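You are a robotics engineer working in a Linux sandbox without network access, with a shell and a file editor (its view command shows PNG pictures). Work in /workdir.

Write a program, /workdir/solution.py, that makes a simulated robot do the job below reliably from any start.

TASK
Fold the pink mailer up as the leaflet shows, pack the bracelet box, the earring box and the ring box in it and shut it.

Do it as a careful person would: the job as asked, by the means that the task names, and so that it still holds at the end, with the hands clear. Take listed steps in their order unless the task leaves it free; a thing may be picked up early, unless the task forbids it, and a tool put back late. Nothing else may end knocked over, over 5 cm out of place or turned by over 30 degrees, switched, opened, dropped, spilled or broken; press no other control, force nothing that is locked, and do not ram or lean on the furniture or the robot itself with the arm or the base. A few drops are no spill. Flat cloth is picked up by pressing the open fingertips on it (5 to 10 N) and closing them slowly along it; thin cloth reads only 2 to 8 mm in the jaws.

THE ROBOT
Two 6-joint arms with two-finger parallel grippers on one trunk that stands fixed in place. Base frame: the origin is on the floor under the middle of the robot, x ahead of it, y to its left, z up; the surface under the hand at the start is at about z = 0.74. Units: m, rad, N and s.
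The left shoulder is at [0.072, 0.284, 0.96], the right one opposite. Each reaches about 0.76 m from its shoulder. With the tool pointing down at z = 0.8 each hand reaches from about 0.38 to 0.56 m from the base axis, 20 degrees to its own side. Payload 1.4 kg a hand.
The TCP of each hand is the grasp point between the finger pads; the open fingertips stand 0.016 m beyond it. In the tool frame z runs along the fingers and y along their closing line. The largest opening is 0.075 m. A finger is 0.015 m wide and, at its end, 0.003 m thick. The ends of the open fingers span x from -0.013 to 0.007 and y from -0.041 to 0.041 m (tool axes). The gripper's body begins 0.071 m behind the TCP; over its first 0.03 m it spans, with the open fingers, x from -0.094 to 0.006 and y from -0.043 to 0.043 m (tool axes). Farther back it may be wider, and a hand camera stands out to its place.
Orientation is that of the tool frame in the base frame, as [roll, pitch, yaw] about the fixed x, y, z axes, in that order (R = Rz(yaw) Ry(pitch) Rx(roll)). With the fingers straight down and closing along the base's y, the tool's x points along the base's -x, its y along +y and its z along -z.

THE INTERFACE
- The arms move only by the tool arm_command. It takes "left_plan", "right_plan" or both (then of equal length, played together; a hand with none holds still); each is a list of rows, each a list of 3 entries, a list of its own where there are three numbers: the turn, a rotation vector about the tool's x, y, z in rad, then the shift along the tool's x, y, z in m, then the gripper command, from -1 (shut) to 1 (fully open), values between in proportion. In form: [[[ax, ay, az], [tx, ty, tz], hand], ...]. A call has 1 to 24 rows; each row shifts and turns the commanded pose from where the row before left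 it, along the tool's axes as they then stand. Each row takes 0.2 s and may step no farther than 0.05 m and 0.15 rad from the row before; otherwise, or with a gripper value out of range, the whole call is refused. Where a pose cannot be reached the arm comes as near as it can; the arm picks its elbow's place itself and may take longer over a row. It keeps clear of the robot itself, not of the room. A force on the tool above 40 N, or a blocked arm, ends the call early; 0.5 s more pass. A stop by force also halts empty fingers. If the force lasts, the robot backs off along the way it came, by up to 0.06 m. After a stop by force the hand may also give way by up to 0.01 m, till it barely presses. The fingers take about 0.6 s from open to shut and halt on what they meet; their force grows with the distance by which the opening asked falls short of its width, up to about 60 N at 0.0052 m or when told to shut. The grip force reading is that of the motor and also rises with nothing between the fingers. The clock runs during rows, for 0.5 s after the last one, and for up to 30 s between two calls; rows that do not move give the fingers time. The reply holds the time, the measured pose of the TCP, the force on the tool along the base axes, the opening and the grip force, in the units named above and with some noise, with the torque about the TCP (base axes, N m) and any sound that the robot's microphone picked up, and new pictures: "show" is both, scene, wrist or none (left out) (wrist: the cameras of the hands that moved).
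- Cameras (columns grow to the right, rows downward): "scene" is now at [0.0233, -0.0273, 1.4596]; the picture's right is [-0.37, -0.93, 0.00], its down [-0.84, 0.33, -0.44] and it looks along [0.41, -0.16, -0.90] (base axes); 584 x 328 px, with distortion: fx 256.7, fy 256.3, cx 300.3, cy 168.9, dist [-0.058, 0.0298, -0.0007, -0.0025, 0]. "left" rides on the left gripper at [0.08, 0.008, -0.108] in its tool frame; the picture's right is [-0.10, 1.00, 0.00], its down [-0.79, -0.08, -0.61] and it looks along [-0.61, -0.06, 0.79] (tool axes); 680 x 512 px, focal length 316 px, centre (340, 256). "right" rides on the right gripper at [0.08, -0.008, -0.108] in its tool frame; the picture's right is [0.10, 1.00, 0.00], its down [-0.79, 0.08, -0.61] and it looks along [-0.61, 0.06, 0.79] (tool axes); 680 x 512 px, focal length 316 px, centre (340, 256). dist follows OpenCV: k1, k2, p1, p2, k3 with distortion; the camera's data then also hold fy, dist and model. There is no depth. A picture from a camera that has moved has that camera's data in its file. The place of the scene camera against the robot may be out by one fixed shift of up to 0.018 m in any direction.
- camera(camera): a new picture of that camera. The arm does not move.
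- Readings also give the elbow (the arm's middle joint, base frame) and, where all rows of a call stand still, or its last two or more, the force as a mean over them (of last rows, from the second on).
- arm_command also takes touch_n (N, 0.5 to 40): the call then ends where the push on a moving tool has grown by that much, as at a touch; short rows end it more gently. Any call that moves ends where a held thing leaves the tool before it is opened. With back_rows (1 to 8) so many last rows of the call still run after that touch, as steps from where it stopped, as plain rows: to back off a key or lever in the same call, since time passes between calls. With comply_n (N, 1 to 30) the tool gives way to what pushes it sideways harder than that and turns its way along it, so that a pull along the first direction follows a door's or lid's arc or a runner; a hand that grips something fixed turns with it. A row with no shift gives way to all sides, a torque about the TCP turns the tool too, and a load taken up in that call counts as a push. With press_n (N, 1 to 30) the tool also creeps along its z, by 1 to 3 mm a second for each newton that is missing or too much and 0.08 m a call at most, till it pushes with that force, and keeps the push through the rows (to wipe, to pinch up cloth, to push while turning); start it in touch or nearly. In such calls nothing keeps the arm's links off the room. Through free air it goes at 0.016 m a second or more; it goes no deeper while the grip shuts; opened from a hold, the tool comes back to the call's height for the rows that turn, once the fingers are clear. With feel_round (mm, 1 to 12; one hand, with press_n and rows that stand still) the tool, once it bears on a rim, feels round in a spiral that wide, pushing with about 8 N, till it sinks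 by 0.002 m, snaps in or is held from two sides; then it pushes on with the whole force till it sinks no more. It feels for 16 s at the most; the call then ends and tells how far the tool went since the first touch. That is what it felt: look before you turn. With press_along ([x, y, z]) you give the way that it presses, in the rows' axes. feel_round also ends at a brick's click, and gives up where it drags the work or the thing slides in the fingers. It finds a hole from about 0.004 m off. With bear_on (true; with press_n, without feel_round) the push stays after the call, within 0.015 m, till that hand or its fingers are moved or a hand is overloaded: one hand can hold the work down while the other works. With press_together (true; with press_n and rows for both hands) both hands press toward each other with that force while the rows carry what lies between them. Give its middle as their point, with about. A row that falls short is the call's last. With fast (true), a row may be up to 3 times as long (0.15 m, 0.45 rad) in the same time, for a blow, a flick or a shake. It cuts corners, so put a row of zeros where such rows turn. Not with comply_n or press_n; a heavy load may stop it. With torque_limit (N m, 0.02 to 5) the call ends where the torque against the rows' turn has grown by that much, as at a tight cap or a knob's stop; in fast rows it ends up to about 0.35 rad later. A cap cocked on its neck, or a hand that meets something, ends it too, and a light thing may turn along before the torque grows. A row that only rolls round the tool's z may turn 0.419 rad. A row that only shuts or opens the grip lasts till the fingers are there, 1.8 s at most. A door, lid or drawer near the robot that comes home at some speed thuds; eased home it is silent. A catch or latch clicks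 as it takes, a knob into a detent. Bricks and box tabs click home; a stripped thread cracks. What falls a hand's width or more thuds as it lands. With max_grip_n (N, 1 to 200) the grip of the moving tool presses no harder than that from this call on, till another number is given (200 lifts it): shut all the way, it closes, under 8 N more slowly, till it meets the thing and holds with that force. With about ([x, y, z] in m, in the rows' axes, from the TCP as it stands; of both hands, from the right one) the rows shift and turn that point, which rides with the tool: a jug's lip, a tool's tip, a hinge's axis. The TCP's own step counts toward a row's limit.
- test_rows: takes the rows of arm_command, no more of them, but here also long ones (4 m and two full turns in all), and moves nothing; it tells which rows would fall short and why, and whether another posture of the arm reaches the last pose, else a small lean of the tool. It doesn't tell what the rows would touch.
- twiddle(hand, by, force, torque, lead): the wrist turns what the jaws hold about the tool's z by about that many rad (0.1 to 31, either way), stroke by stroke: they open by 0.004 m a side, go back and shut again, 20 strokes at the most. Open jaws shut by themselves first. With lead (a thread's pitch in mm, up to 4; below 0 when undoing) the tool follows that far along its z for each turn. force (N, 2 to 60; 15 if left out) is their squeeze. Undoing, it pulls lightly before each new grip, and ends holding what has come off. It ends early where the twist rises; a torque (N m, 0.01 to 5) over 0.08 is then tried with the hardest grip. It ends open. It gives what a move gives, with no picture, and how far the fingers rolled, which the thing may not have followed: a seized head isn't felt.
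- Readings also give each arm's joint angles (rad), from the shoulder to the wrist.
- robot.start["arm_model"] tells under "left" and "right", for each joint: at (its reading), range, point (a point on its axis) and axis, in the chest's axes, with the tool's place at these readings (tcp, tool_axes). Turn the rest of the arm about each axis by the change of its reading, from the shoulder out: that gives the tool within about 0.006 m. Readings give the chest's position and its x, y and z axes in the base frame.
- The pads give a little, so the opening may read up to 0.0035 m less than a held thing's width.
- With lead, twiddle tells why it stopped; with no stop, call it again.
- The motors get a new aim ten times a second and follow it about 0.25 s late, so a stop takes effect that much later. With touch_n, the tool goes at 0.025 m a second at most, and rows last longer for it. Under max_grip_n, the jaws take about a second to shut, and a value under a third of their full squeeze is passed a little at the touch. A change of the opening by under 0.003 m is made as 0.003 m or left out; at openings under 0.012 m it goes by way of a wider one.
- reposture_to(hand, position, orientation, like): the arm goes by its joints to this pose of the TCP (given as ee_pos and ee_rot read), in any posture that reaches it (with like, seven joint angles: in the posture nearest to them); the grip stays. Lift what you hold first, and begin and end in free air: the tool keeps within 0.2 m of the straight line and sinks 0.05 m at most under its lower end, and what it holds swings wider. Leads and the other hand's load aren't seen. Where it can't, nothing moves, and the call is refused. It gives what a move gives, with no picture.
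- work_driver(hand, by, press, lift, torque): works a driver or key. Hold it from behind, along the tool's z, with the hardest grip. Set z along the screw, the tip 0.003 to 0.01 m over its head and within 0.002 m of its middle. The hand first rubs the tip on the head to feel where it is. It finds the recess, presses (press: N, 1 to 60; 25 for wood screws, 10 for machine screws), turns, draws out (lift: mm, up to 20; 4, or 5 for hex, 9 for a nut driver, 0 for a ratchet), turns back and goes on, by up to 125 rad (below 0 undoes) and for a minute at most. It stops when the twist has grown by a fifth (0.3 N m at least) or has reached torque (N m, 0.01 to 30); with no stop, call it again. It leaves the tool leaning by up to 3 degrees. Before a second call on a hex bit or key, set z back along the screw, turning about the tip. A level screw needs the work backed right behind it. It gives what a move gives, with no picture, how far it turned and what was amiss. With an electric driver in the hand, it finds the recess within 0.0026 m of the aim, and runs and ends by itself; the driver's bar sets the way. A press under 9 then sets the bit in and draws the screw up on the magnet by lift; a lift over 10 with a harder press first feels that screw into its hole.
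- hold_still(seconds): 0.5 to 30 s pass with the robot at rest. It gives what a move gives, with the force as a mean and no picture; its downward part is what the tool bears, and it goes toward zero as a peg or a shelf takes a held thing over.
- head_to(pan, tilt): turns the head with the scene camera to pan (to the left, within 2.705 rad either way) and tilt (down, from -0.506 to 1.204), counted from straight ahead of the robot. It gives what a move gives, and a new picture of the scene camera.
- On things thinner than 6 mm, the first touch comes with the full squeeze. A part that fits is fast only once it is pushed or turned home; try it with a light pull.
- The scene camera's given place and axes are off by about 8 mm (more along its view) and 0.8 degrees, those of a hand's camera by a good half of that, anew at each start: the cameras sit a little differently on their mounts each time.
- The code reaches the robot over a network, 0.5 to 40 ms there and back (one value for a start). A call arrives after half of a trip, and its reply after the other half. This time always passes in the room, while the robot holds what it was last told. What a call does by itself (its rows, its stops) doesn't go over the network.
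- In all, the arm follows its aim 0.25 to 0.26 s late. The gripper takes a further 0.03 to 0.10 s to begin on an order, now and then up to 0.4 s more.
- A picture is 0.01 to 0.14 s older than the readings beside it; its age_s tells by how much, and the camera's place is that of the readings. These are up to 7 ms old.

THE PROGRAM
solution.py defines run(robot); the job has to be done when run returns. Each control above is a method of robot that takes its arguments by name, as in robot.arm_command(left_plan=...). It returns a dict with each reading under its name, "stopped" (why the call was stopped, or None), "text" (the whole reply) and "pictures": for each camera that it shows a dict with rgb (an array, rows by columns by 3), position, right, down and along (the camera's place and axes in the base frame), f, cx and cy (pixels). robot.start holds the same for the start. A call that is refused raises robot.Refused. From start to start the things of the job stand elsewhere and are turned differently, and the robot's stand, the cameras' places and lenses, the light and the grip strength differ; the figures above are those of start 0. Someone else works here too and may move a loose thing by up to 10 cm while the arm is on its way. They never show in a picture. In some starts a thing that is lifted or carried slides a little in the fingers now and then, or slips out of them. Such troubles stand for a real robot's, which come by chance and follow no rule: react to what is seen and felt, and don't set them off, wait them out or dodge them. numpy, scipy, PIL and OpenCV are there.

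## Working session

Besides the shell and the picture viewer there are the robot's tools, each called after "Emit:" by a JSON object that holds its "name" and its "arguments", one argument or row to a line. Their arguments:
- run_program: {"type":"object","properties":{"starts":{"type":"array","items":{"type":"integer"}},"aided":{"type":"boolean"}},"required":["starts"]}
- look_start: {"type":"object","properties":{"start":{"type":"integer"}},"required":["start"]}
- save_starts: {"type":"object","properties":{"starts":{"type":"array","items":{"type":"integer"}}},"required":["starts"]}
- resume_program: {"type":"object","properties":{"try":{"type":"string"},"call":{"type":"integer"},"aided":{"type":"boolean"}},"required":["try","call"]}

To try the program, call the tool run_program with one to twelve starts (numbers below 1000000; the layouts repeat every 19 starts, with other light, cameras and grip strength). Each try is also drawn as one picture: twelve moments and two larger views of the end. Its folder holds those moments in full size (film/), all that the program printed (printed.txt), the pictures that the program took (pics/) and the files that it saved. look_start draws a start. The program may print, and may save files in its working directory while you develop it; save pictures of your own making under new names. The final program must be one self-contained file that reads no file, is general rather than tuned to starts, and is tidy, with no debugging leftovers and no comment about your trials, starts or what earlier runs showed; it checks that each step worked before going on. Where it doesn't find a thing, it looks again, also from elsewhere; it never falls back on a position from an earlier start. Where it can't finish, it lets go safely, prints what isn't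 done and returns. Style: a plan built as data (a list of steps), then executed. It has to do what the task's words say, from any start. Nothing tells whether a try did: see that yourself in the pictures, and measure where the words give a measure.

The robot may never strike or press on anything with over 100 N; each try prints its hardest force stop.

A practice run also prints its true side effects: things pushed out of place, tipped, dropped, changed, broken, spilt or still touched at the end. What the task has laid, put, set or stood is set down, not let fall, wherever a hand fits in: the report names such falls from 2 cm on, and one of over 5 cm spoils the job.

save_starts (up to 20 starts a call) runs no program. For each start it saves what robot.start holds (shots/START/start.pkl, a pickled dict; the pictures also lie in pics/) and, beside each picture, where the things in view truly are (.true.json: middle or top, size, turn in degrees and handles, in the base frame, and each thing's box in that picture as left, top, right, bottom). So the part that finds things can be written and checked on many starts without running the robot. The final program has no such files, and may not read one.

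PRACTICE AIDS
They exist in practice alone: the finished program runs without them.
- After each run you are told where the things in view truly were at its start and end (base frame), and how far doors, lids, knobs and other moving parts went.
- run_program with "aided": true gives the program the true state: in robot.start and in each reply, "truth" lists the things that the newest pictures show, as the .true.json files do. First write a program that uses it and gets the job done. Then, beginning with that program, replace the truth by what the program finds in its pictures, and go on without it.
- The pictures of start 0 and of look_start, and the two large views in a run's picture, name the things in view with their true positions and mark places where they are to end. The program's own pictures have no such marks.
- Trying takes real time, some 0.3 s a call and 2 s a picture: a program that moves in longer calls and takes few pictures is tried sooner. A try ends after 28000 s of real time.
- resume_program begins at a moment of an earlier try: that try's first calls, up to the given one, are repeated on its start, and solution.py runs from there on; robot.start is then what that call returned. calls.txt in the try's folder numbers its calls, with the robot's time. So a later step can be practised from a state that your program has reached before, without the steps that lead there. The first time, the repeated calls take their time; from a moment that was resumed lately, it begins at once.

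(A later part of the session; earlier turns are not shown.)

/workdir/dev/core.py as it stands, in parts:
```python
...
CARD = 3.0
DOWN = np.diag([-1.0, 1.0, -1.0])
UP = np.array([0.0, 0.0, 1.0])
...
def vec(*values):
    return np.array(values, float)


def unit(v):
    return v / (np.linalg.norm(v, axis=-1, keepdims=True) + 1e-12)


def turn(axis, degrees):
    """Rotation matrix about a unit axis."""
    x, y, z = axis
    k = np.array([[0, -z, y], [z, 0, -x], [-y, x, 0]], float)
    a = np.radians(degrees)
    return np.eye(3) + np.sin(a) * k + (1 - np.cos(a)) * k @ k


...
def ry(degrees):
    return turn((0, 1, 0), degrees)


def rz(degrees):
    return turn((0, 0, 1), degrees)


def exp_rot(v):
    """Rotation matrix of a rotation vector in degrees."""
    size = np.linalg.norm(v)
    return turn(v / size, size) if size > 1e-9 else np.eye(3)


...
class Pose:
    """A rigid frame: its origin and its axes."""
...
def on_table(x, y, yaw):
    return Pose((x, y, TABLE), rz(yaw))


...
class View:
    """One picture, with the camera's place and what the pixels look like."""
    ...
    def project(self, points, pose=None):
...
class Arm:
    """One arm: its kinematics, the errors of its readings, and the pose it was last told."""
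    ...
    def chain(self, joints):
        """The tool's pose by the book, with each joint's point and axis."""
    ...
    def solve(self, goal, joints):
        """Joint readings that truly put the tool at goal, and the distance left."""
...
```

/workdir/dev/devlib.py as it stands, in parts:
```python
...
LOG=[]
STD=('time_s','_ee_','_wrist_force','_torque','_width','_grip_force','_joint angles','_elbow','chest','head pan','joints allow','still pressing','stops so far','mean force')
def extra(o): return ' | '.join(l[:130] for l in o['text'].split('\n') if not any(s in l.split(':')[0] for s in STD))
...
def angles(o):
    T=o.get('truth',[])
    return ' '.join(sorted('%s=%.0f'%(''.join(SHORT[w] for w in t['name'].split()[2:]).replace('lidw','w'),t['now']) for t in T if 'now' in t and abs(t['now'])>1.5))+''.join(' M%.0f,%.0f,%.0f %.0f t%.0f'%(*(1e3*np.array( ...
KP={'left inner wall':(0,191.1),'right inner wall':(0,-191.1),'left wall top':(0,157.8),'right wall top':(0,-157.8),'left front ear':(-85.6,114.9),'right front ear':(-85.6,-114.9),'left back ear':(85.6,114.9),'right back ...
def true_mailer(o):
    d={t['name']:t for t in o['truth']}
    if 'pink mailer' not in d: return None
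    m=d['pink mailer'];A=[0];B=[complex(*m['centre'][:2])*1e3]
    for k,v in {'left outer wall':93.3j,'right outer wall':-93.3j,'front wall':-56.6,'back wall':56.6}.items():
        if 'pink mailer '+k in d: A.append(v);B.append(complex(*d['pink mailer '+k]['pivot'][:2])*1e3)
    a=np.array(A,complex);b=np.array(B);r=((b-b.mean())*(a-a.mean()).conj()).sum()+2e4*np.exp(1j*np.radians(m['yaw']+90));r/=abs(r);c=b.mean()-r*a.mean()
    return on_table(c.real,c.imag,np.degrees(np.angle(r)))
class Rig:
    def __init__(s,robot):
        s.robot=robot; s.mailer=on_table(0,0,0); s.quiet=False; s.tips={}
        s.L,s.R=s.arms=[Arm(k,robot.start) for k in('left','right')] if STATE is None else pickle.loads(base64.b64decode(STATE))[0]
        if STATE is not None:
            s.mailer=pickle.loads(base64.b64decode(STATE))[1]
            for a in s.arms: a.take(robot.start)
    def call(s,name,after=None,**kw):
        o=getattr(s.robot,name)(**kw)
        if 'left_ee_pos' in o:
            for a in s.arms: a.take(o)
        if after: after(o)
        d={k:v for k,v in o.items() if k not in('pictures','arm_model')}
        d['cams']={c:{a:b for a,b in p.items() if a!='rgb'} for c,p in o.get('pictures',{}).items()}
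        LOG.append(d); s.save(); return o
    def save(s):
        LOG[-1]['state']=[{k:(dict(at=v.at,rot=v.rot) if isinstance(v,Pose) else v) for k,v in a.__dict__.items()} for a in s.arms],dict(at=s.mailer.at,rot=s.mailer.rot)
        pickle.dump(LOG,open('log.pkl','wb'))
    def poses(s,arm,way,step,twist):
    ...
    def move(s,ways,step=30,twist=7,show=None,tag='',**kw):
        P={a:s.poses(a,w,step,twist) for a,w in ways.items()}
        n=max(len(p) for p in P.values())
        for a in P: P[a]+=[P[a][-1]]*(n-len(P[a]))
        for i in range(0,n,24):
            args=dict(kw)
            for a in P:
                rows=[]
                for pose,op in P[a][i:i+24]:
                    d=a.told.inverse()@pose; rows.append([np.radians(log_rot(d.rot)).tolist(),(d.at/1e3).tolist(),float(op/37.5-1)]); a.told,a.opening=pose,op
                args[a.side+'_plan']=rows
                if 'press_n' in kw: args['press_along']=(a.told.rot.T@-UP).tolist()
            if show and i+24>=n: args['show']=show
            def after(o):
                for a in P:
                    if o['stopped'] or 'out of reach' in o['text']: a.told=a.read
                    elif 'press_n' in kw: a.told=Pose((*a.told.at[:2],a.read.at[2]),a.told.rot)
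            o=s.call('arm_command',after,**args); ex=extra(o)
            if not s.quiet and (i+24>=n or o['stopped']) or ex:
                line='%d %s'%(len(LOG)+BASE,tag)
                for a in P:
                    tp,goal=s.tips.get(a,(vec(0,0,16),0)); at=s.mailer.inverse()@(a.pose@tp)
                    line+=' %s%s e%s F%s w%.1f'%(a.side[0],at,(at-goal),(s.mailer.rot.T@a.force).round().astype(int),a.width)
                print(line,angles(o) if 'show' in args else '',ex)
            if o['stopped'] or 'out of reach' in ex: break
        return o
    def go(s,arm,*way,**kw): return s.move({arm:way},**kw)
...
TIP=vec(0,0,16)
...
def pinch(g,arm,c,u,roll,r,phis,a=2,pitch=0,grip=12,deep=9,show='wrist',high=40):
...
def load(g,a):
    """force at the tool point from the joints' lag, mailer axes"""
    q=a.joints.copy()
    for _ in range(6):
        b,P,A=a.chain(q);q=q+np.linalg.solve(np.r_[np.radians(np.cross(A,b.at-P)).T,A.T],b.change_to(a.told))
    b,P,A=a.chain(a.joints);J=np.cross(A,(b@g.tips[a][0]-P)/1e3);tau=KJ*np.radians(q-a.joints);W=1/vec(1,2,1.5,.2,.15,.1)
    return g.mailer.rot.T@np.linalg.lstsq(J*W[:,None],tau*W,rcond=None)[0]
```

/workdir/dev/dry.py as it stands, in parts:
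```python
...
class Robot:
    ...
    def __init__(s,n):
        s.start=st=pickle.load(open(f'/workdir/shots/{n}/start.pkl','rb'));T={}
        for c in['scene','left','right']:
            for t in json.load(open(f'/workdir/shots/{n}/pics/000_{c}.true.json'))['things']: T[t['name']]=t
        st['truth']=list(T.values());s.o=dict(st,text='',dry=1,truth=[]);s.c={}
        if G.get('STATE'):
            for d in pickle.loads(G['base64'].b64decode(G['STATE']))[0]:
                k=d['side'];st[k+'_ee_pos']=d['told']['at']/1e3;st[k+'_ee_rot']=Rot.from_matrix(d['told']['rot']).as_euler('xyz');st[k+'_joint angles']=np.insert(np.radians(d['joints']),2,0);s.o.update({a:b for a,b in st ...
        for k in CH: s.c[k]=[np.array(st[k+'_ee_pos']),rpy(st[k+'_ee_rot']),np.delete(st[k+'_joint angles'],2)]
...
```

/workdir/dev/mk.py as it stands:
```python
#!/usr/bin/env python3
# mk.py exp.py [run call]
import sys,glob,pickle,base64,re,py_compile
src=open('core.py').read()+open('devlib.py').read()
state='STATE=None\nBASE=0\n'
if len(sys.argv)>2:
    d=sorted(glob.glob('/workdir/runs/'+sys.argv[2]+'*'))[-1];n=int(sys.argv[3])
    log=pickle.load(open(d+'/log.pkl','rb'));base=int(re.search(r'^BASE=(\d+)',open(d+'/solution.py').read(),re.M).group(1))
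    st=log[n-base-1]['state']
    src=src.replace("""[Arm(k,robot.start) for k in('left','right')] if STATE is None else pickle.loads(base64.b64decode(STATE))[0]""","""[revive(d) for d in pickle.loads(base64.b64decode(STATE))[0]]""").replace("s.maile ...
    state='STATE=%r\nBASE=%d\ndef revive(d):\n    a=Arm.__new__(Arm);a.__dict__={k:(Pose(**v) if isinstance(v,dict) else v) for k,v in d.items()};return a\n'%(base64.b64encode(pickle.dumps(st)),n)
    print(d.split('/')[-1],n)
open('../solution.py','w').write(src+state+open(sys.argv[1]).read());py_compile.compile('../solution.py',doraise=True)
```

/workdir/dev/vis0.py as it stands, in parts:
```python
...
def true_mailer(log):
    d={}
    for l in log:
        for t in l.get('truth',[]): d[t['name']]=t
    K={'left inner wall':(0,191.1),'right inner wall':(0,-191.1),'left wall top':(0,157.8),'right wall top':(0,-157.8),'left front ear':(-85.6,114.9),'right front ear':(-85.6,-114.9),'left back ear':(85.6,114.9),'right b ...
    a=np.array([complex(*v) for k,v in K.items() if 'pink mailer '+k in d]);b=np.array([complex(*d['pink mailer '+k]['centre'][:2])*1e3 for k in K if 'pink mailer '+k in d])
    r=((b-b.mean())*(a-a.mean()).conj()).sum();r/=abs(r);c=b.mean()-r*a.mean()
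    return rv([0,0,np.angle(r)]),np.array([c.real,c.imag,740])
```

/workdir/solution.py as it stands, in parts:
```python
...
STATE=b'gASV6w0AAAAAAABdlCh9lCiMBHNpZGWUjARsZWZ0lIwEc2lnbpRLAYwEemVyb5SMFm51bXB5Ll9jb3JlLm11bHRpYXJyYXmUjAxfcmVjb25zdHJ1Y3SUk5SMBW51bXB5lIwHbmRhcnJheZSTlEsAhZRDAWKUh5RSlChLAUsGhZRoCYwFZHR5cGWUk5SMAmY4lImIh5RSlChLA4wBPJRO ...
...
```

View /tmp/tops.png

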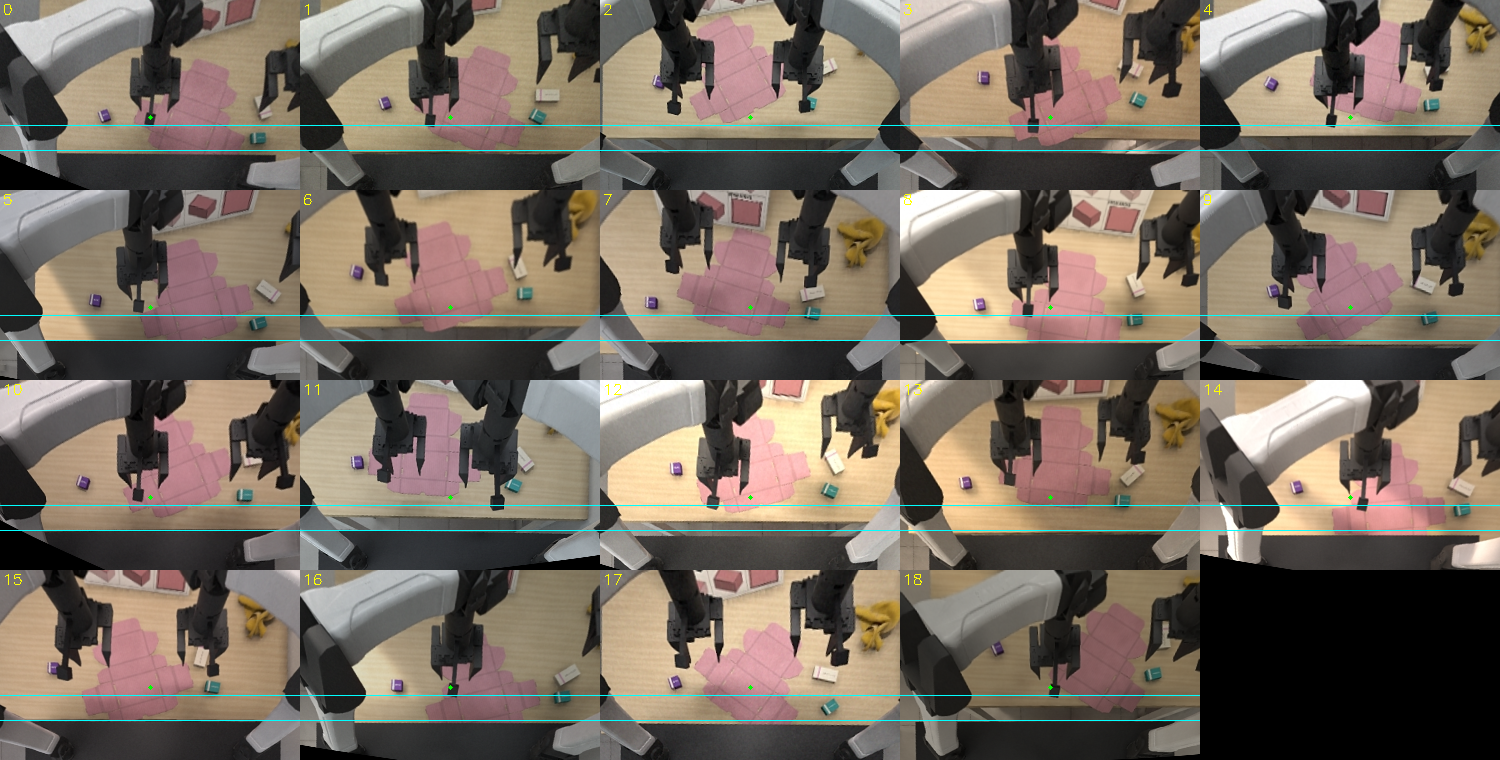

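```bash
cd /workdir/dev; cat handpic.py; cat kin.py; python3 - <<'E'
import pickle,numpy as np
np.set_printoptions(precision=3,suppress=True)
s=pickle.load(open('/workdir/shots/13/start.pkl','rb'))
for k,v in s['arm_model']['right'].items(): print(k,np.array(v).tolist())
E
ls ../runs/019_start13/film; cat ../runs/019_start13/calls.txt | tail -5 | cut -c1-200; ls -la --time-style=full-iso ../runs/*/printed.txt | awk '{print $7,$9}' | tail -8
```

```text
import pickle,glob,json,numpy as np,cv2
from core import *
from PIL import Image
run='/workdir/runs/015_start13'
log=pickle.load(open(run+'/log.pkl','rb'))
def revive(d):
    a=Arm.__new__(Arm);a.__dict__={k:(Pose(**v) if isinstance(v,dict) else v) for k,v in d.items()};return a
fs=sorted(glob.glob(run+'/pics/*_right.png'));ent=[d for d in log if 'right' in d['cams']]
ims=[]
for f,d in zip(fs,ent):
    L,R=[revive(x) for x in d['state'][0]]
    p=dict(d['cams']['right'],rgb=np.array(Image.open(f).convert('RGB')));v=View(p);v.pose=R.camera(R.pose)
    T=L.pose;c=T.inverse()@v.pose.at;print(f[-13:],'cam in tool',c.round())
    ax=0 if abs(c[1])>abs(c[0]) else 1
    a=np.arange(-160,160,.8);z=np.arange(-260,40,.8);Z,A=np.meshgrid(z,a,indexing='ij');P=np.zeros((Z.size,3));P[:,ax]=A.ravel();P[:,2]=Z.ravel()
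    if ax==1: P[:,0]=-44
    q=v.project(T@P).astype(np.float32);im=cv2.remap((255*(p['rgb']/255.)**.6).astype(np.uint8),q[:,0].reshape(Z.shape),q[:,1].reshape(Z.shape),cv2.INTER_LINEAR)
    for k in range(-150,151,50): cv2.line(im,(int((k+160)/.8),0),(int((k+160)/.8),400),(0,255,255) if k else (255,0,0),1)
    for k in range(-250,41,50): cv2.line(im,(0,int((k+260)/.8)),(400,int((k+260)/.8)),(0,255,255) if k else (255,0,0),1)
    ims.append(im)
cv2.imwrite('/tmp/a.png',np.hstack(ims)[...,::-1])
import numpy as np, pickle
from scipy.spatial.transform import Rotation as Rot
def rv(v): return Rot.from_rotvec(v).as_matrix()
def rpy(r): return Rot.from_euler('xyz', r).as_matrix()
def Rx(a): return rv([np.radians(a),0,0])
def Ry(a): return rv([0,np.radians(a),0])
def Rz(a): return rv([0,0,np.radians(a)])
DOWN=np.diag([-1.,1,-1])
def rod(a,t):
    K=np.array([[0,-a[2],a[1]],[a[2],0,-a[0]],[-a[1],a[0],0]])
    return np.eye(3)+np.sin(t)*K+(1-np.cos(t))*K@K
class Chain:
    def __init__(s,m,chest=(0,0,0.96)):
        k=[0,1,3,4,5,6]
        s.at=np.array(m['at'])[k]; s.rng=np.array(m['range'])[k]
        s.pt=np.array(m['point'])[k]+chest; s.ax=np.array(m['axis'])[k]; s.ax/=np.linalg.norm(s.ax,axis=1)[:,None]
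        s.tcp=np.array(m['tcp'])+chest; s.R=Rot.from_matrix(np.array(m['tool_axes']).T).as_matrix()
    def fk(s,q,full=False):
        R=np.eye(3);t=np.zeros(3);P=[];A=[]
        for i in range(6):
            P.append(R@s.pt[i]+t);A.append(R@s.ax[i])
            Q=rod(s.ax[i],q[i]-s.at[i]); t=R@(s.pt[i]-Q@s.pt[i])+t; R=R@Q
        p=R@s.tcp+t
        if full: return p,R@s.R,np.array(P),np.array(A)
        return p,R@s.R
    def ik(s,p,R,q0=None,n=40):
        q=(s.at if q0 is None else np.array(q0)).copy()
        for i in range(n):
            pc,Rc,P,A=s.fk(q,True)
            e=np.r_[p-pc,0.2*Rot.from_matrix(R@Rc.T).as_rotvec()]
            if np.linalg.norm(e)<1e-5:break
            J=np.r_[np.cross(A,pc-P).T,0.2*A.T]
            d=J.T@np.linalg.solve(J@J.T+1e-5*np.eye(6),e)
            d*=min(1,0.4/np.abs(d).max())
            q=np.clip(q+d,s.rng[:,0],s.rng[:,1])
        return q,np.linalg.norm(e)
    def margin(s,q): return np.minimum(q-s.rng[:,0],s.rng[:,1]-q)
st=pickle.load(open('/workdir/shots/0/start.pkl','rb'))
CH={k:Chain(st['arm_model'][k]) for k in ['left','right']}
if __name__=='__main__':
    np.set_printoptions(precision=4,suppress=True,linewidth=200)
    for k in CH:
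        p,R,P,A=CH[k].fk(np.array([0,0,np.pi/2,0,np.pi/2,0]),True);print(k,p,R,P,A,sep='\n')
    c=CH['left']
    for name,R in [('down',DOWN),('fwd30',Ry(-30)@DOWN),('back20',Ry(20)@DOWN),('yaw-90',Rz(-90)@DOWN),('yaw+90',Rz(90)@DOWN),('inward45',Rx(-45)@DOWN)]:
        print(name)
        for x in np.arange(0.65,0.14,-0.05):
            print('%.2f'%x,''.join('#' if c.ik(np.array([x,y,0.76]),R)[1]<1e-3 else '.' for y in np.arange(0.5,-0.36,-0.05)))
at [0.38415, 0.38711, 0.0, 1.46416, 1.28543, 1.56451, 0.37926]
range [[-2.58309, 3.01942], [-1.53589, 2.05949], [0.0, 0.0], [0.03491, 3.05433], [-1.53589, 1.53589], [0.03491, 3.10669], [-2.05949, 2.05949]]
point [[0.06, -0.3, -0.0409], [0.0785, -0.2925, 0.0], [0.0785, -0.2925, 0.0], [0.1709, -0.2551, 0.2445], [0.4046, -0.1607, 0.2343], [0.4416, -0.1458, 0.1605], [0.405, -0.1603, 0.125]]
axis [[0.0, 0.0, 1.0], [-0.3748, 0.9271, 0.0], [0.0, 0.0, 0.0], [-0.3748, 0.9271, 0.0], [-0.3748, 0.9271, 0.0], [-0.9271, -0.3748, -0.005], [0.0022, 0.0078, -1.0]]
slides [False, False, False, False, False, False, False]
tcp [0.3613, -0.1595, -0.0061]
tool_axes [[-1.0, -0.0049, -0.0022], [-0.0049, 1.0, 0.0077], [0.0022, 0.0078, -1.0]]
00_141s.png
01_141s.png
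02_141s.png
03_141s.png
04_141s.png
05_149s.png
06_149s.png
07_157s.png
08_157s.png
09_157s.png
10_162s.png
11_162s.png
66 158.2 s arm_command
67 158.9 s arm_command
68 159.7 s arm_command
69 161.0 s arm_command
70 162.2 s arm_command
23:23:35.472864507 ../runs/013_start13/printed.txt
23:29:12.452876823 ../runs/014_start13/printed.txt
23:31:08.228782945 ../runs/015_start13/printed.txt
23:34:11.583329596 ../runs/016_start13/printed.txt
23:39:12.912898770 ../runs/017_start13/printed.txt
23:43:22.340907886 ../runs/018_start13/printed.txt
23:50:11.592922844 ../runs/019_start13/printed.txt
23:59:53.748944121 ../runs/020_start13/printed.txt
```

View /workdir/runs/019_start13/film.png

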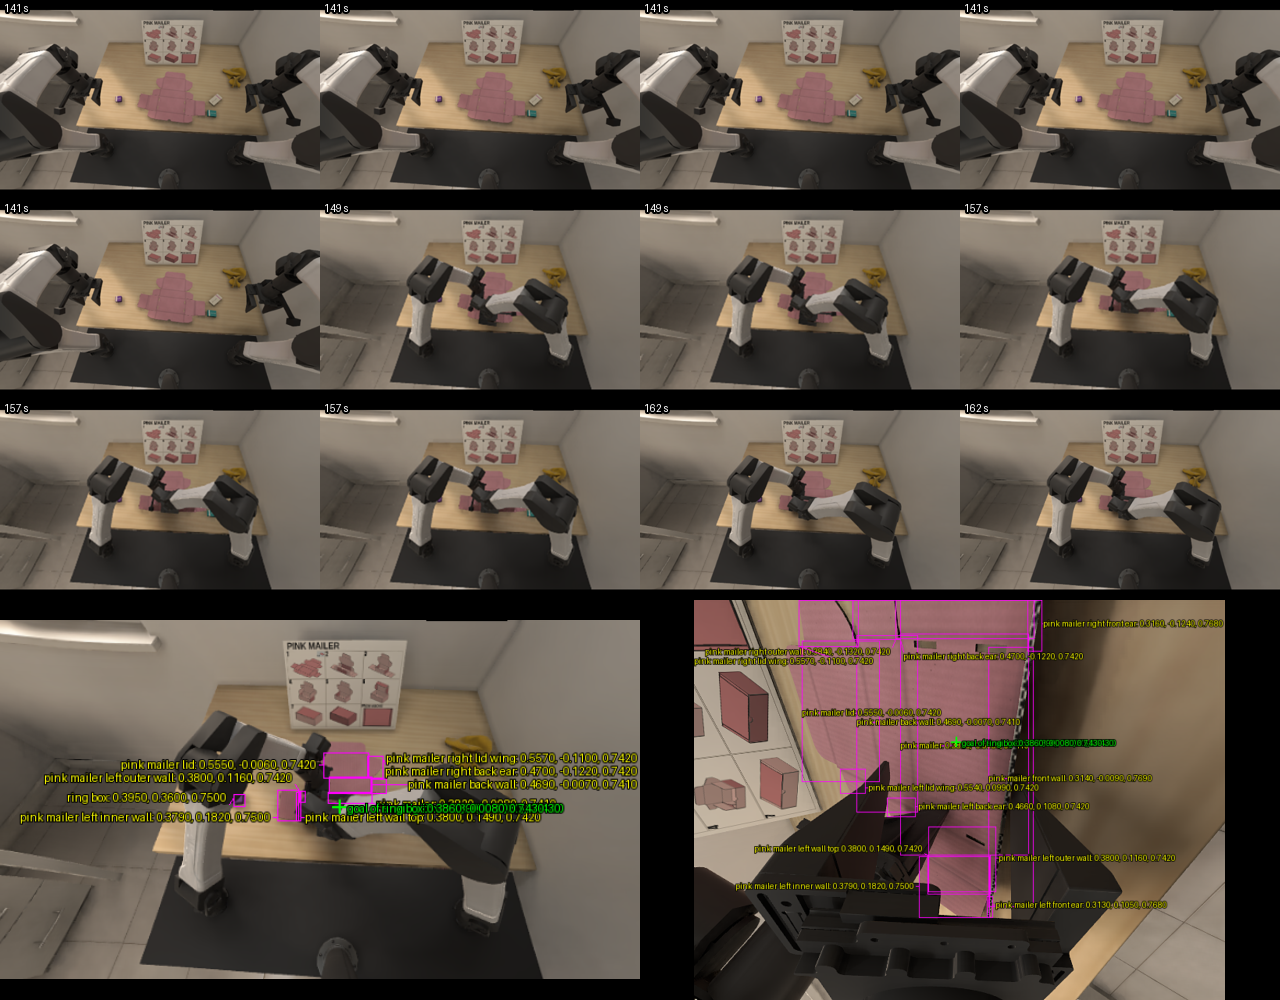

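```bash
cd /workdir/dev; cat > panels.py <<'E'
# ---------------------------------------------------------------- the mailer's panels
# name: (parent, a point of its crease, the way it points when flat, outline when flat)
def sheet(x0, x1, y0, y1):
    return [(x0, y0), (x1, y0), (x1, y1), (x0, y1)]


def mailer_panels():
    ear = [(59.3, 89.8), (114.7, 89.8), (112.7, 117), (99, 141.5), (62, 141.5), (59.3, 138.5)]
    wing = [(120, 81.7), (219.7, 81.7), (201.6, 133.3), (165.8, 133.2), (153.6, 126.1), (140.4, 116.5),
            (129.3, 105.7), (122.2, 94.4)]
    tuck = [(227.4, 77), (261.3, 77), (270.6, 73.6), (277.1, 67.7), (281.1, 58.6)]
    panels = {'base': (None, (0, 0), (1, 0), sheet(-56.6, 56.6, -93.3, 93.3)),
              'front wall': ('base', (-56.6, 0), (-1, 0), sheet(-116.8, -56.6, -89.8, 89.8)),
              'back wall': ('base', (56.6, 0), (1, 0), sheet(56.6, 117.5, -89.8, 89.8)),
              'lid': ('back wall', (117.5, 0), (1, 0), sheet(117.5, 227.4, -81.7, 81.7)),
              'tuck flap': ('lid', (227.4, 0), (1, 0), tuck + [(x, -y) for x, y in tuck[::-1]])}
    for side, s in (('left', 1), ('right', -1)):
        for name, parent, crease, outline in (
                ('front ear', 'front wall', (-87, 89.8), [(-x, y) for x, y in ear]),
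                ('back ear', 'back wall', (87, 89.8), ear),
                ('lid wing', 'lid', (170, 81.7), wing),
                ('outer wall', 'base', (0, 93.3), sheet(-57.4, 57.4, 93.3, 154.3)),
                ('wall top', side + ' outer wall', (0, 154.3), sheet(-53.7, 53.7, 154.3, 161)),
                ('inner wall', side + ' wall top', (0, 161), [(-53.7, 161), (53.7, 161), (50.7, 218.8), (-50.7, 218.8)])):
            panels[side + ' ' + name] = (parent, (crease[0], s * crease[1]), (0, s), [(x, s * y) for x, y in outline])
    return {name: (parent, vec(*crease, CARD / 2), vec(*way, 0), np.array(outline, float))
            for name, (parent, crease, way, outline) in panels.items()}


PANELS = mailer_panels()
E
cat > sim.py <<'E'
# my own rough model of the robot and the blank, for planning
import mujoco,pickle,numpy as np,cv2
from scipy.spatial import ConvexHull
from scipy.spatial.transform import Rotation as Rot
import core; from core import *
exec(open('/workdir/dev/panels.py').read())
S=lambda a:' '.join('%.6g'%v for v in np.ravel(a))
def box(x0,x1,y0,y1,z0,z1): return np.array([(x,y,z) for x in(x0,x1) for y in(y0,y1) for z in(z0,z1)],float)
def rod(a,b,r):
    d=unit(b-a);u=unit(np.cross(d,(.3,.5,.8)));v=np.cross(d,u);t=np.linspace(0,2*np.pi,10)[:-1]
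    ring=r*(np.outer(np.cos(t),u)+np.outer(np.sin(t),v));return np.r_[a+ring,b+ring]
def sl(z,x0,x1,t): return [(x,y,z) for x in(x0,x1) for y in(0,t)]
FING=[np.array(sl(16,-6,6,3)+sl(4,-13,6.5,5),float),np.array(sl(4,-13,6.5,5)+sl(-25,-41,7,12),float),np.array(sl(-25,-41,7,12)+sl(-45,-74,7,22)+sl(-62,-94,7,22),float)]
STIFF={'front wall':6.5,'back wall':6.5,'lid':5.9,'tuck flap':5.5,'ear':2.0,'wing':3.6}
class Refused(Exception): pass
class Sim:
    Refused=Refused
    def __init__(s,mailer=(380,0,0),rest={},muf=1.0,muc=.5,err=0,seed=0,latched=(),neg=-170,boxes=()):
        st=pickle.load(open('/workdir/shots/13/start.pkl','rb'));s.start=st;s.rng=np.random.default_rng(seed);s.err=err
        core.Arm.SAG=np.zeros(6);s.arms={k:Arm(k,st) for k in('left','right')};meshes=[];s.shapes={}
        def geom(name,v,fr,col,ct=1,ca=1,mass=0,pr=0):
            meshes.append(f'<mesh name="{name}" vertex="{S(v/1e3)}"/>');s.shapes[name]=(v,ConvexHull(v).simplices,col)
            return f'<geom name="{name}" type="mesh" mesh="{name}" friction="{fr} .002 0" contype="{ct}" conaffinity="{ca}" mass="{mass}" priority="{pr}"/>'
        W='';act='';eq=''
        for k,a in s.arms.items():
            K=k[0].upper();ct,ca=(2,5) if k=='left' else (4,3);P=a.points;T=a.tool;col=(200,160,120) if k=='left' else (120,180,120)
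            G=lambda n,v,fr=.6:geom(K+n,v,fr,col,ct,ca,pr=2)
            cen=np.r_[(P[:4]+P[1:5])/2,[P[5],T@(-40,0,-100)]]
            for j in range(6):
                W+=f'<body name="{K}{j}" gravcomp="1"><inertial pos="{S(cen[j]/1e3)}" mass="{max(.2,a.MASSES[j])}" diaginertia=".002 .002 .002"/><joint name="{K}{j}" pos="{S(P[j]/1e3)}" axis="{S(a.axes[j])}" armature="{.03 if j<3 else .004}" damping="{(6,12,6,.9,.8,.4)[j]}" frictionloss="{(.3,.8,.35,.06,.05,.04)[j]}" solimpfriction=".99 .999 .001" solreffriction=".004 1"/>'
                act+=f'<position joint="{K}{j}" kp="{(100,250,100,20,17,10)[j]}"/>'
                if j==1: W+=G('upper',rod(P[1],P[2],38))
                if j==2: W+=G('fore',rod(P[2]+(P[3]-P[2])*.1,P[3],35))
                if j==3: W+=G('wrist',rod(P[3]-a.axes[3]*35,P[3]+a.axes[3]*35,32))+G('wrist2',rod(P[4]-a.axes[4]*10,P[4]+a.axes[4]*70,30))
            W+=G('body',T@box(-94,6,-47,47,-85,-62))+G('motor',T@rod(vec(-44,0,-85),vec(-44,0,-195),28))+G('cam',T@(box(-21,21,-21,21,-21,21)@ry(-37).T+(88,8*a.sign,-118)))+G('bar',T@rod(vec(-20,0,-140),vec(80,0,-140),7))
            for n,g in(('p',1),('m',-1)):
                W+=f'<body name="{K}{n}" gravcomp="1"><inertial pos="{S(T@(0,0,-40)/1e3)}" mass=".1" diaginertia="1e-4 1e-4 1e-4"/><joint name="{K}{n}" type="slide" axis="{S(T.rot[:,1]*g)}" range="0 .0375" armature=".5" damping="60" solreflimit=".004 1"/>'
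                W+=''.join(G(n+str(i),T@(f*(1,g,1)),muf) for i,f in enumerate(FING))+'</body>'
            act+=f'<position joint="{K}p" kp="40000" forcerange="-120 120"/>';eq+=f'<joint joint1="{K}p" joint2="{K}m" solref=".003 1" solimp=".99 .999 .001"/>'
            W+='</body>'*6
        def panel(n):
            par,c,u,o=PANELS[n];v=np.array([(x,y,z) for x,y in o for z in(0,3)]);area=ConvexHull(o).volume
            if par: d=(v-c)@u;v=v+np.outer(np.where(d<1,1.0,0),u)*(n.endswith('ear'))
            k=next((v_ for k_,v_ in STIFF.items() if n.endswith(k_)),4.0)*.0573
            j='<freejoint/>' if not par else f'<joint name="{n}" pos="{S(c/1e3)}" axis="{S(np.cross(u,UP))}" stiffness="{k}" damping="{k*.05}" armature="5e-5" range="{np.radians(neg)} 3" solreflimit=".004 1"/>'
            return f'<body name="{n}">'+j+geom(n,v,muc,(190,150,240),mass=area*6e-7*(4 if not par else 1))+''.join(panel(m) for m in PANELS if PANELS[m][0]==n)+'</body>'
        W+=panel('base')+geom('table',box(180,900,-600,600,700,740),.35,(150,200,220),pr=1)+geom('plate',box(-100,160,-500,500,700,860),.5,(70,70,70),0,6)
        for i,(sz,at) in enumerate(boxes): W+=f'<body pos="{S(np.array(at)/1e3)}"><freejoint/>'+geom('box%d'%i,box(*np.outer(sz,(-.5,.5)).ravel()),.5,(200,200,0),mass=.03)+'</body>'
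        ex=''.join(f'<exclude body1="{d} outer wall" body2="{d} inner wall"/><exclude body1="base" body2="{d} inner wall"/>' for d in('left','right'))
        s.m=m=mujoco.MjModel.from_xml_string(f'<mujoco><compiler angle="radian"/><option timestep=".001" integrator="implicitfast" cone="elliptic" impratio="10"/><default><geom solref=".003 1" solimp=".97 .995 .001"/></default><asset>{"".join(meshes)}</asset><worldbody>{W}</worldbody><contact>{ex}</contact><equality>{eq}</equality><actuator>{act}</actuator></mujoco>')
        s.d=d=mujoco.MjData(m);s.names=[n for n in PANELS if n!='base'];s.hq=np.array([m.joint(n).qposadr[0] for n in s.names]);s.bq=m.jnt_qposadr[m.body('base').jntadr[0]]
        M=on_table(*mailer);d.qpos[s.bq:s.bq+7]=np.r_[M.at/1e3,Rot.from_matrix(M.rot).as_quat(scalar_first=True)]
        d.qpos[s.hq]=m.qpos_spring[s.hq]=np.radians([rest.get(n,0) for n in s.names]);s.latched=set(latched);s.cmd={};s.shots=[];s.touch={};s.peak=np.zeros(len(s.hq));s.off={}
        for i,(k,a) in enumerate(s.arms.items()):
            q=a.solve(Pose((250,a.sign*380,976),DOWN),a.joints)[0];s.cmd[k]=[a.chain(q)[0],q,75.];s.off[k]=s.rng.normal(size=6)*err*vec(.12,.1,.12,.15,.15,.3)
            d.qpos[8*i:8*i+8]=np.r_[np.radians(q-a.zero+s.off[k]),.0375,.0375];d.ctrl[7*i:7*i+7]=d.qpos[8*i:8*i+7]
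        s.run(300);s.start=dict(st,**s.reply(),local=s);s.start['pictures']=st['pictures'];s.touch={}
    def run(s,n,goal=None):
        m,d=s.m,s.d;c0=d.ctrl.copy();f=np.zeros(6)
        for i in range(0,n,10):
            if goal is not None:
                c=c0+(goal-c0)*(i+10)/n;c[6::7]=d.ctrl[6::7]+np.clip(goal[6::7]-d.ctrl[6::7],-.0007,.0007);d.ctrl[:]=c
            mujoco.mj_step(m,d,10);q=d.qpos[s.hq];y=.216;s.peak=np.maximum(s.peak,np.degrees(q))
            m.qpos_spring[s.hq]=np.clip(m.qpos_spring[s.hq],np.minimum(.565*(q-y),q-y),np.maximum(.565*(q+y),q+y))
            for side in('left','right'):
                ix=[s.names.index(side+n) for n in(' outer wall',' wall top',' inner wall')]
                if q[ix[1]]+q[ix[2]]>3.07 and q[ix[0]]>1.4: s.latched.add(side)
                if side in s.latched:
                    m.qpos_spring[s.hq[ix]]=np.pi/2
                    for j in ix: m.joint(s.names[j]).stiffness=6;m.joint(s.names[j]).damping=.1
            if i%50==0:
                for j in range(d.ncon):
                    a,b=sorted((m.geom(d.contact[j].geom1).name,m.geom(d.contact[j].geom2).name))
                    if a=='table' or b=='table' and a[0] not in 'LR': continue
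                    mujoco.mj_contactForce(m,d,j,f)
                    if f[0]>.3: s.touch[a,b]=max(s.touch.get((a,b),0),f[0])
    def reply(s):
        d=s.d;o=dict(stopped=None,text='',pictures={},time_s=d.time,dry2=1)
        for i,(k,a) in enumerate(s.arms.items()):
            q=np.degrees(d.qpos[8*i:8*i+6])+a.zero-s.off[k];T,P,A=a.chain(q);J=np.r_[np.cross(A,(T.at-P)/1e3).T,A.T]
            o.update({k+'_ee_pos':T.at/1e3,k+'_ee_rot':Rot.from_matrix(T.rot).as_euler('xyz'),k+'_joint angles':np.insert(np.radians(q),2,0),k+'_width':2*d.qpos[8*i+6],k+'_wrist_force':-np.linalg.solve(J.T,d.actuator_force[7*i:7*i+6])[:3],k+'_grip_force':-d.actuator_force[7*i+6]/2})
        R=d.body('base').xmat.reshape(3,3)
        o['truth']=[dict(name='pink mailer',centre=d.body('base').xpos.copy(),yaw=np.degrees(np.arctan2(R[1,0],R[0,0]))-90,tilt=np.degrees(np.arccos(min(1,R[2,2]))))]+[dict(name='pink mailer '+n,now=np.degrees(d.qpos[j]),pivot=d.xanchor[s.m.joint(n).id].copy()) for n,j in zip(s.names,s.hq)]
        return o
    def arm_command(s,show=None,max_grip_n=None,**kw):
        n=max(len(kw.get(k+'_plan',[])) for k in s.arms);text=''
        for r in range(n):
            goal=s.d.ctrl.copy();shut=False
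            for i,(k,a) in enumerate(s.arms.items()):
                if k+'_plan' in kw:
                    if max_grip_n: s.m.actuator_forcerange[7*i+6]=(-2*min(60,max_grip_n),120)
                    t,sh,g=kw[k+'_plan'][r];assert np.linalg.norm(t)<=.15 and np.linalg.norm(sh)<=.05
                    T=s.cmd[k][0]@Pose(1e3*np.array(sh),exp_rot(np.degrees(t)));q,e=a.solve(T,s.cmd[k][1]);w=(g+1)*37.5
                    shut|=w!=s.cmd[k][2] and np.linalg.norm(sh)<1e-5 and np.linalg.norm(t)<1e-4;s.cmd[k]=[T,q,w]
                    if e>2: text='out of reach'
                    goal[7*i:7*i+7]=np.r_[np.radians(q-a.zero+s.off[k]),(w if w else -5)/2e3]
            s.run(700 if shut else 200,goal)
        s.run(400,goal);o=s.reply();o['text']=text
        if show: s.snap()
        return o
    def camera(s,camera): return s.reply()
    def hold_still(s,seconds): s.run(int(min(seconds,3)*1000));return s.reply()
    def head_to(s,**k): return s.reply()
    def contacts(s):
        ab=lambda n:n if n[0] in 'LR' else ''.join(w[0] for w in n.split()) if ' ' in n else n
        t=' '.join('%s~%s:%.0f'%(ab(a),ab(b),f) for (a,b),f in sorted(s.touch.items()));s.touch={};return t
    def snap(s,tag=''):
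        tri=[];d=s.d
        for n,(v,fs,col) in s.shapes.items():
            if n in('table','plate'): continue
            b=d.body(s.m.geom(n).bodyid[0]);w=v@b.xmat.reshape(3,3).T+b.xpos*1e3;tri+=[(w[f],col) for f in fs]
        s.shots.append((tri,d.body('base').xpos*1e3))
    def picture(s,views=((200,30),),size=300,span=420,cols=5):
        ims=[];c=s.shots[0][1]+(0,0,70)
        for i,(tri,_) in enumerate(s.shots):
            col_=[]
            for az,el in views:
                e=rz(az)@ry(-el)@vec(1,0,0);r=unit(np.cross(UP,e));R=np.array([r,np.cross(r,e),e]);im=np.full((size,size,3),235,np.uint8);zb=np.full((size,size),-1e9)
                for w,col in tri:
                    p=(w-c)@R.T*size/span;p[:,:2]+=size/2;n=np.cross(p[1]-p[0],p[2]-p[0])
                    if abs(n[2])<1e-6: continue
                    mk=np.zeros((size,size),np.uint8);cv2.fillConvexPoly(mk,(p[:,:2]*16).astype(np.int32),1,shift=4);y,x=np.nonzero(mk)
                    z=np.clip(p[0,2]-(n[0]*(x-p[0,0])+n[1]*(y-p[0,1]))/n[2],p[:,2].min(),p[:,2].max());ok=z>zb[y,x];zb[y[ok],x[ok]]=z[ok]
                    im[y[ok],x[ok]]=np.array(col)*(.5+.5*abs(unit(n)@unit(vec(.4,-.6,.7))))
                col_.append(im)
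            im=np.vstack(col_);cv2.putText(im,str(i),(3,14),0,.5,(0,0,0),1);ims.append(im)
        cols=min(cols,len(ims));ims+=[ims[0]*0]*(-len(ims)%cols)
        cv2.imwrite('/tmp/a.png',np.vstack([np.hstack(ims[i:i+cols]) for i in range(0,len(ims),cols)]))
E
cat > loc.py <<'E'
#!/usr/bin/env python3
# loc.py exp.py [key=value ...]: run an experiment on my own model
import sys,os,time,numpy as np
from sim import *
src=open('core.py').read()+open('panels.py').read()+open('devlib.py').read()+'STATE=None\nBASE=0\n'+open(sys.argv[1]).read()
G={};exec(compile(src,'exp','exec'),G);G['Arm'].SAG=np.zeros(6)
kw=dict(G.get('LOCAL',{}));views=G.get('VIEWS',((200,30),))
for a in sys.argv[2:]:
    k,v=a.split('=',1)
    if k.isupper(): G[k]=eval(v)
    else: kw[k]=eval(v)
os.chdir('/tmp');t=time.time();r=Sim(**kw)
try: G['run'](r)
finally:
    if r.shots: r.picture(G.get('VIEWS',views))
    print('end',G['angles'](r.reply()),'sim %.0fs real %.0fs'%(r.d.time,time.time()-t))
E
chmod +x loc.py
python3 - <<'E'
import re
s=open('devlib.py').read()
s=s.replace("        if STATE is not None:\n            s.mailer=pickle","        s.local=robot.start.get('local')\n        if s.local: s.mailer=true_mailer(robot.start)\n        if STATE is not None:\n            s.mailer=pickle")
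s=s.replace("    def save(s):\n","    def save(s):\n        if s.local: return\n")
s=s.replace("print(line,angles(o) if 'show' in args else '',ex)","print(line,angles(o) if 'show' in args or s.local else '',ex,s.local.contacts() if s.local else '')")
s=s.replace("""line+=' %s%s e%s F%s w%.1f'%(a.side[0],at,(at-goal),(s.mailer.rot.T@a.force).round().astype(int),a.width)""","""I=lambda v:','.join('%d'%round(x) for x in v);line+=' %s(%s) e(%s) F(%s) w%.0f'%(a.side[0],I(at),I(at-goal),I(s.mailer.rot.T@a.force),a.width)""")
s=s.replace("if o['stopped'] or 'out of reach' in o['text']: a.told=a.read","if o['stopped']: a.told=a.read")
open('devlib.py','w').write(s)
s=open('mk.py').read().replace("open('core.py').read()+","open('core.py').read()+open('panels.py').read()+");open('mk.py','w').write(s)
E
cat > l1.py <<'E'
def run(robot):
    g=Rig(robot);L,R=g.arms
    pinch(g,R,(-56.6,-30),(-1,0),90,60.2,(20,40))
E
./loc.py l1.py
```

```text
1 above r(-55,-30,9) e(0,0,1) F(0,0,1) w69  M380,0,740 0 t0  
2 press r(-54,-29,3) e(0,1,9) F(-3,-4,14) w69  M380,0,740 -0 t0  Rm0~base:2 Rp0~table:12
3 shut r(-55,-28,3) e(0,2,9) F(-3,-1,13) w57  M379,-0,740 -0 t0  Rm0~base:7 Rm0~fw:13 Rp0~fw:13 Rp0~table:9
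   grip 12.0
4 roll20 r(-59,-28,3) e(-1,2,9) F(-5,-3,10) w55 f=22 M379,-0,740 -0 t0  Rm0~fw:13 Rp0~fw:14
   grip 12.0
   IK miss right 13 [ 41.5  73.7  48.   88.   64.8 -55.9]
5 roll40 r(-59,-29,4) e(0,1,10) F(-9,-7,11) w54 f=42 M379,-0,740 -0 t0  Rm0~fw:12 Rp0~fw:15
   grip 12.0
   IK miss right 8 [ 41.1  68.5  51.7  88.   65.  -56.3]
   IK miss right 36 [ 40.7  68.1  47.   88.   65.2 -56.6]
6 off r(-48,-29,80) e(0,1,0) F(3,3,0) w75 f=14 M410,0,740 1 t0  Rm0~fw:37 Rp0~fw:92
end f=14 M410,0,740 1 t0 sim 13s real 4s
```

```bash
cd /workdir/dev; python3 - <<'E'
import json,glob,numpy as np
names=set()
for n in range(19):
    T={}
    for c in['scene','left','right']:
        for t in json.load(open(f'/workdir/shots/{n}/pics/000_{c}.true.json'))['things']: T[t['name']]=t
    names|=set(k for k in T if 'mailer' not in k)
    f=lambda k:('%4d %4d %4d'%(T[k]['centre'][0]*1e3,T[k]['centre'][1]*1e3,T[k]['yaw']+(90 if 'mail' in k else 0)) if k in T else ' '*14)
    print('%2d'%n,*[f(k) for k in('pink mailer','bracelet box','earring box','ring box')],[(k,T[k].get('centre'),T[k].get('yaw')) for k in T if 'box' not in k and 'mailer' not in k],sep=' | ')
print(names)
E
python3 - <<'E'
import pickle,numpy as np,cv2,sys
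sys.path.insert(0,'/workdir/dev')
from core import *
ims=[]
for n in(0,1,5,8,10,12,14,15,16,3):
    s=pickle.load(open(f'/workdir/shots/{n}/start.pkl','rb'));v=View(s['pictures']['scene'])
    xs=np.arange(850,350,-2.5);ys=np.arange(380,-380,-2.5);X,Y=np.meshgrid(xs,ys,indexing='ij');p=v.project(np.c_[X.ravel(),Y.ravel(),np.full(X.size,740.)]).astype(np.float32)
    im=cv2.remap(np.asarray(s['pictures']['scene']['rgb']),p[:,0].reshape(X.shape),p[:,1].reshape(X.shape),cv2.INTER_LINEAR)
    for x in(600,700): cv2.line(im,(0,int((850-x)/2.5)),(304,int((850-x)/2.5)),(0,255,255),1)
    cv2.putText(im,str(n),(2,14),0,.5,(255,255,0),1);ims.append(im)
cv2.imwrite('/tmp/a.png',np.vstack([np.hstack(ims[i:i+5]) for i in range(0,10,5)])[...,::-1])
E
```

```text
 0 |  290 -159  -19 |  378 -450   19 |  254 -432  -87 |  336  180  -69 | []
 1 |  341  -65  -21 |  416 -369  -91 |  335 -333 -118 |  391  274  -70 | []
 2 |  464   28   27 |  521 -294  113 |  384 -232 -103 |  468  364 -105 | []
 3 |  363  -55   23 |  516 -304   65 |  393 -338 -114 |  468  261  -91 | []
 4 |  443  -67  -15 |  508 -348  109 |  366 -330  -84 |  452  310 -118 | []
 5 |  308 -196   16 |  381 -471   53 |  257 -435  -73 |  346  205  -99 | []
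 6 |  369   -6   17 |  476 -264 -158 |  371 -292  -89 |  453  357 -104 | []
 7 |  356   71  -17 |  373 -239  -77 |  296 -241 -101 |  343  393  -93 | []
 8 |  277  -49  -10 |  416 -325   22 |  280 -322  -85 |  341  293  -80 | []
 9 |  367   22   31 |  430 -265 -113 |  299 -292  -76 |  409  324  -74 | []
10 |  395 -130   22 |  472 -428  -79 |  329 -388  -93 |  381  245 -109 | []
11 |  450  103   -3 |  471 -278   41 |  374 -245 -113 |  450  364  -84 | []
12 |  420  -23   15 |  478 -339 -152 |  365 -321 -114 |  447  278  -86 | []
13 |  421    5   -7 |  419 -299  132 |  318 -262  -94 |  395  360  -80 | []
14 |  262 -155    6 |  371 -434 -117 |  283 -439  -79 |  369  206  -74 | []
15 |  319   62   16 |  452 -194  165 |  325 -237 -100 |  396  394  -91 | []
16 |  258 -134   14 |  372 -459  -59 |  288 -442  -82 |  331  200  -93 | []
17 |  325   25  -35 |  382 -281 -103 |  256 -302  -55 |  347  302  -71 | []
18 |  380 -184  -33 |  513 -459 -175 |  368 -421  -77 |  467  189  -67 | []
{'ring box', 'earring box', 'bracelet box'}
```

View /tmp/a.png

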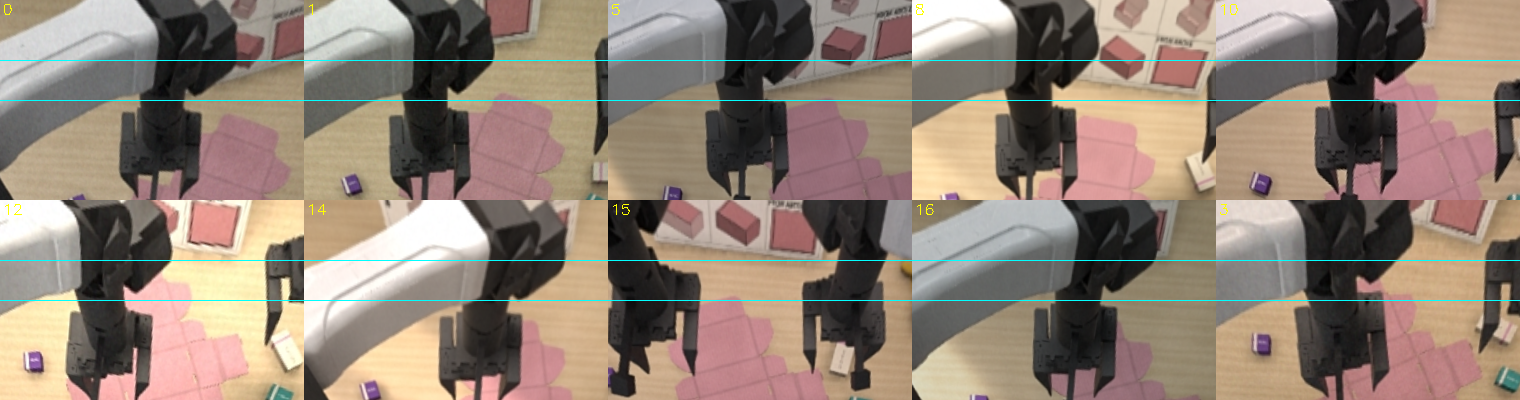

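```bash
cd /workdir/dev; python3 - <<'E'
s=open('sim.py').read()
s=s.replace("""        m,d=s.m,s.d;c0=d.ctrl.copy()""","""        m,d=s.m,s.d
        if goal is not None: d.ctrl[6::7]=np.where(goal[6::7]>d.qpos[6:16:8],np.maximum(d.ctrl[6::7],d.qpos[6:16:8]),d.ctrl[6::7])
        c0=d.ctrl.copy()""")
open('sim.py','w').write(s)
E
cat >> devlib.py <<'E'
def aim(s,cam,az,tilt):
    """hand of side s: camera toward azimuth cam, then leaning by tilt toward azimuth az (90 = outward, 180 = to the robot)"""
    return turn(rz(s*az)@vec(0,1,0),tilt)@rz(s*cam-180)@DOWN
def arc(c,u,r,a,off=0):
    u=vec(*u,0);a=np.radians(a)
    return vec(*c,1.5)+r*(np.cos(a)*u+np.sin(a)*UP)+off*(np.sin(a)*u-np.cos(a)*UP)
def ip(a,*pairs): return float(np.interp(a,pairs[::2],pairs[1::2]))
E
cat > l2.py <<'E'
LOCAL=dict(mailer=(330,0,0),rest={'right back ear':15});VIEWS=((215,35),(270,5))
HX,HY,HT,HA,TOP=-10,60,40,165,130
def run(robot):
    g=Rig(robot);L,R=g.arms;P,H=R,L;s=P.sign
    def T(a): return (arc((56.6,s*ip(a,0,100,25,85,45,72)),(1,0),ip(a,0,45,60,47,120,43),a,ip(a,0,0,30,3,90,6,150,3,180,-6)),aim(s,180,ip(a,20,90,90,82,130,90),ip(a,0,50,35,72,120,72,170,45)),TIP,0)
    h=lambda z:((HX,s*HY,z),aim(-s,90,HA,HT),TIP,0)
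    g.move({H:[h(60),h(9)],P:[((100,s*165,60),*T(0)[1:]),((100,s*160,5),*T(0)[1:])]})
    g.go(H,h(-8),step=3)
    g.go(P,((100,s*125,5),*T(0)[1:]),((100,s*103,7),*T(0)[1:]),step=5,tag='under',show='wrist')
    last=10
    for top in(30,60,90,TOP):
        g.go(P,*[T(a) for a in np.arange(last,top+1,10)],step=10,tag='to%d'%top,show='wrist');last=top+10
    d=-h(0)[1][:,2]
    g.go(H,(h(0)[0]+40*d,None,TIP,0),((HX-50,-s*90,100),aim(-s,90,130,40),TIP,0),((-60,-s*220,120),None,TIP,0),tag='leave',show='wrist')
    g.go(P,*[T(a) for a in np.arange(last,181,10)],step=10,tag='press',show='wrist')
    g.go(P,*[T(a) for a in np.arange(170,69,-10)],step=10,tag='back',show='wrist')
    g.go(P,((90,s*200,70),None,TIP,0),tag='off',show='wrist')
E
./loc.py l2.py
```

```text
1  l(-11,-60,9) e(-1,0,0) F(0,1,1) w-0 r(99,-161,5) e(-1,-1,0) F(-1,-1,0) w-0 Rbe=15 M330,0,740 0 t0  
2  l(-4,-63,6) e(6,-3,14) F(-4,5,12) w-0 Rbe=15 M336,-2,740 1 t0  Lm0~base:14
3 under r(102,-107,6) e(2,-4,-1) F(4,-3,-2) w-0 Rbe=44 M335,-1,740 2 t0  Lm0~base:11 Rp1~rbe:3
4 to30 r(104,-89,13) e(6,-8,-9) F(-1,-2,0) w-0 Rbe=45 b=12 lid=-2 M333,2,740 6 t0  Lm0~base:13 Rp0~rbe:4 Rp1~rbe:1
5 to60 r(95,-83,27) e(11,-11,-13) F(3,-3,-6) w-0 Rbe=64 b=35 lid=-2 M331,4,741 8 t1  Lm0~base:12 Rp0~rbe:6
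6 to90 r(72,-78,41) e(10,-6,-5) F(7,-4,-4) w-0 Rbe=92 b=39 lid=-2 M329,4,740 8 t0  Lm0~base:13 Rp0~rbe:7
7 to130 r(39,-75,38) e(7,-3,1) F(5,-3,-2) w-0 Rbe=101 b=36 lid=-2 M329,4,740 8 t0  Lm0~base:10 Rp0~rbe:4
8 leave l(-61,220,118) e(-1,0,-2) F(4,-3,-3) w-0 Rbe=50 b=22 lid=-2 M317,28,740 9 t0  Lm0~base:10 Rp0~rbe:3
9 press r(14,-68,5) e(0,4,10) F(-4,-3,10) w-0 Rbe=50 b=22 lid=-2 M318,32,740 9 t0  Rm0~row:9
10 back r(76,-71,45) e(-1,1,1) F(-4,1,3) w-0 Rbe=44 b=19 lid=-2 M325,31,740 14 t0  Rm0~rbe:1 Rm0~row:7
11 off r(91,-201,71) e(1,-1,1) F(-5,3,2) w-0 Rbe=50 b=22 lid=-2 M325,31,740 14 t0  Rm0~rbe:1
end Rbe=50 b=22 lid=-2 M325,31,740 14 t0 sim 24s real 11s
```

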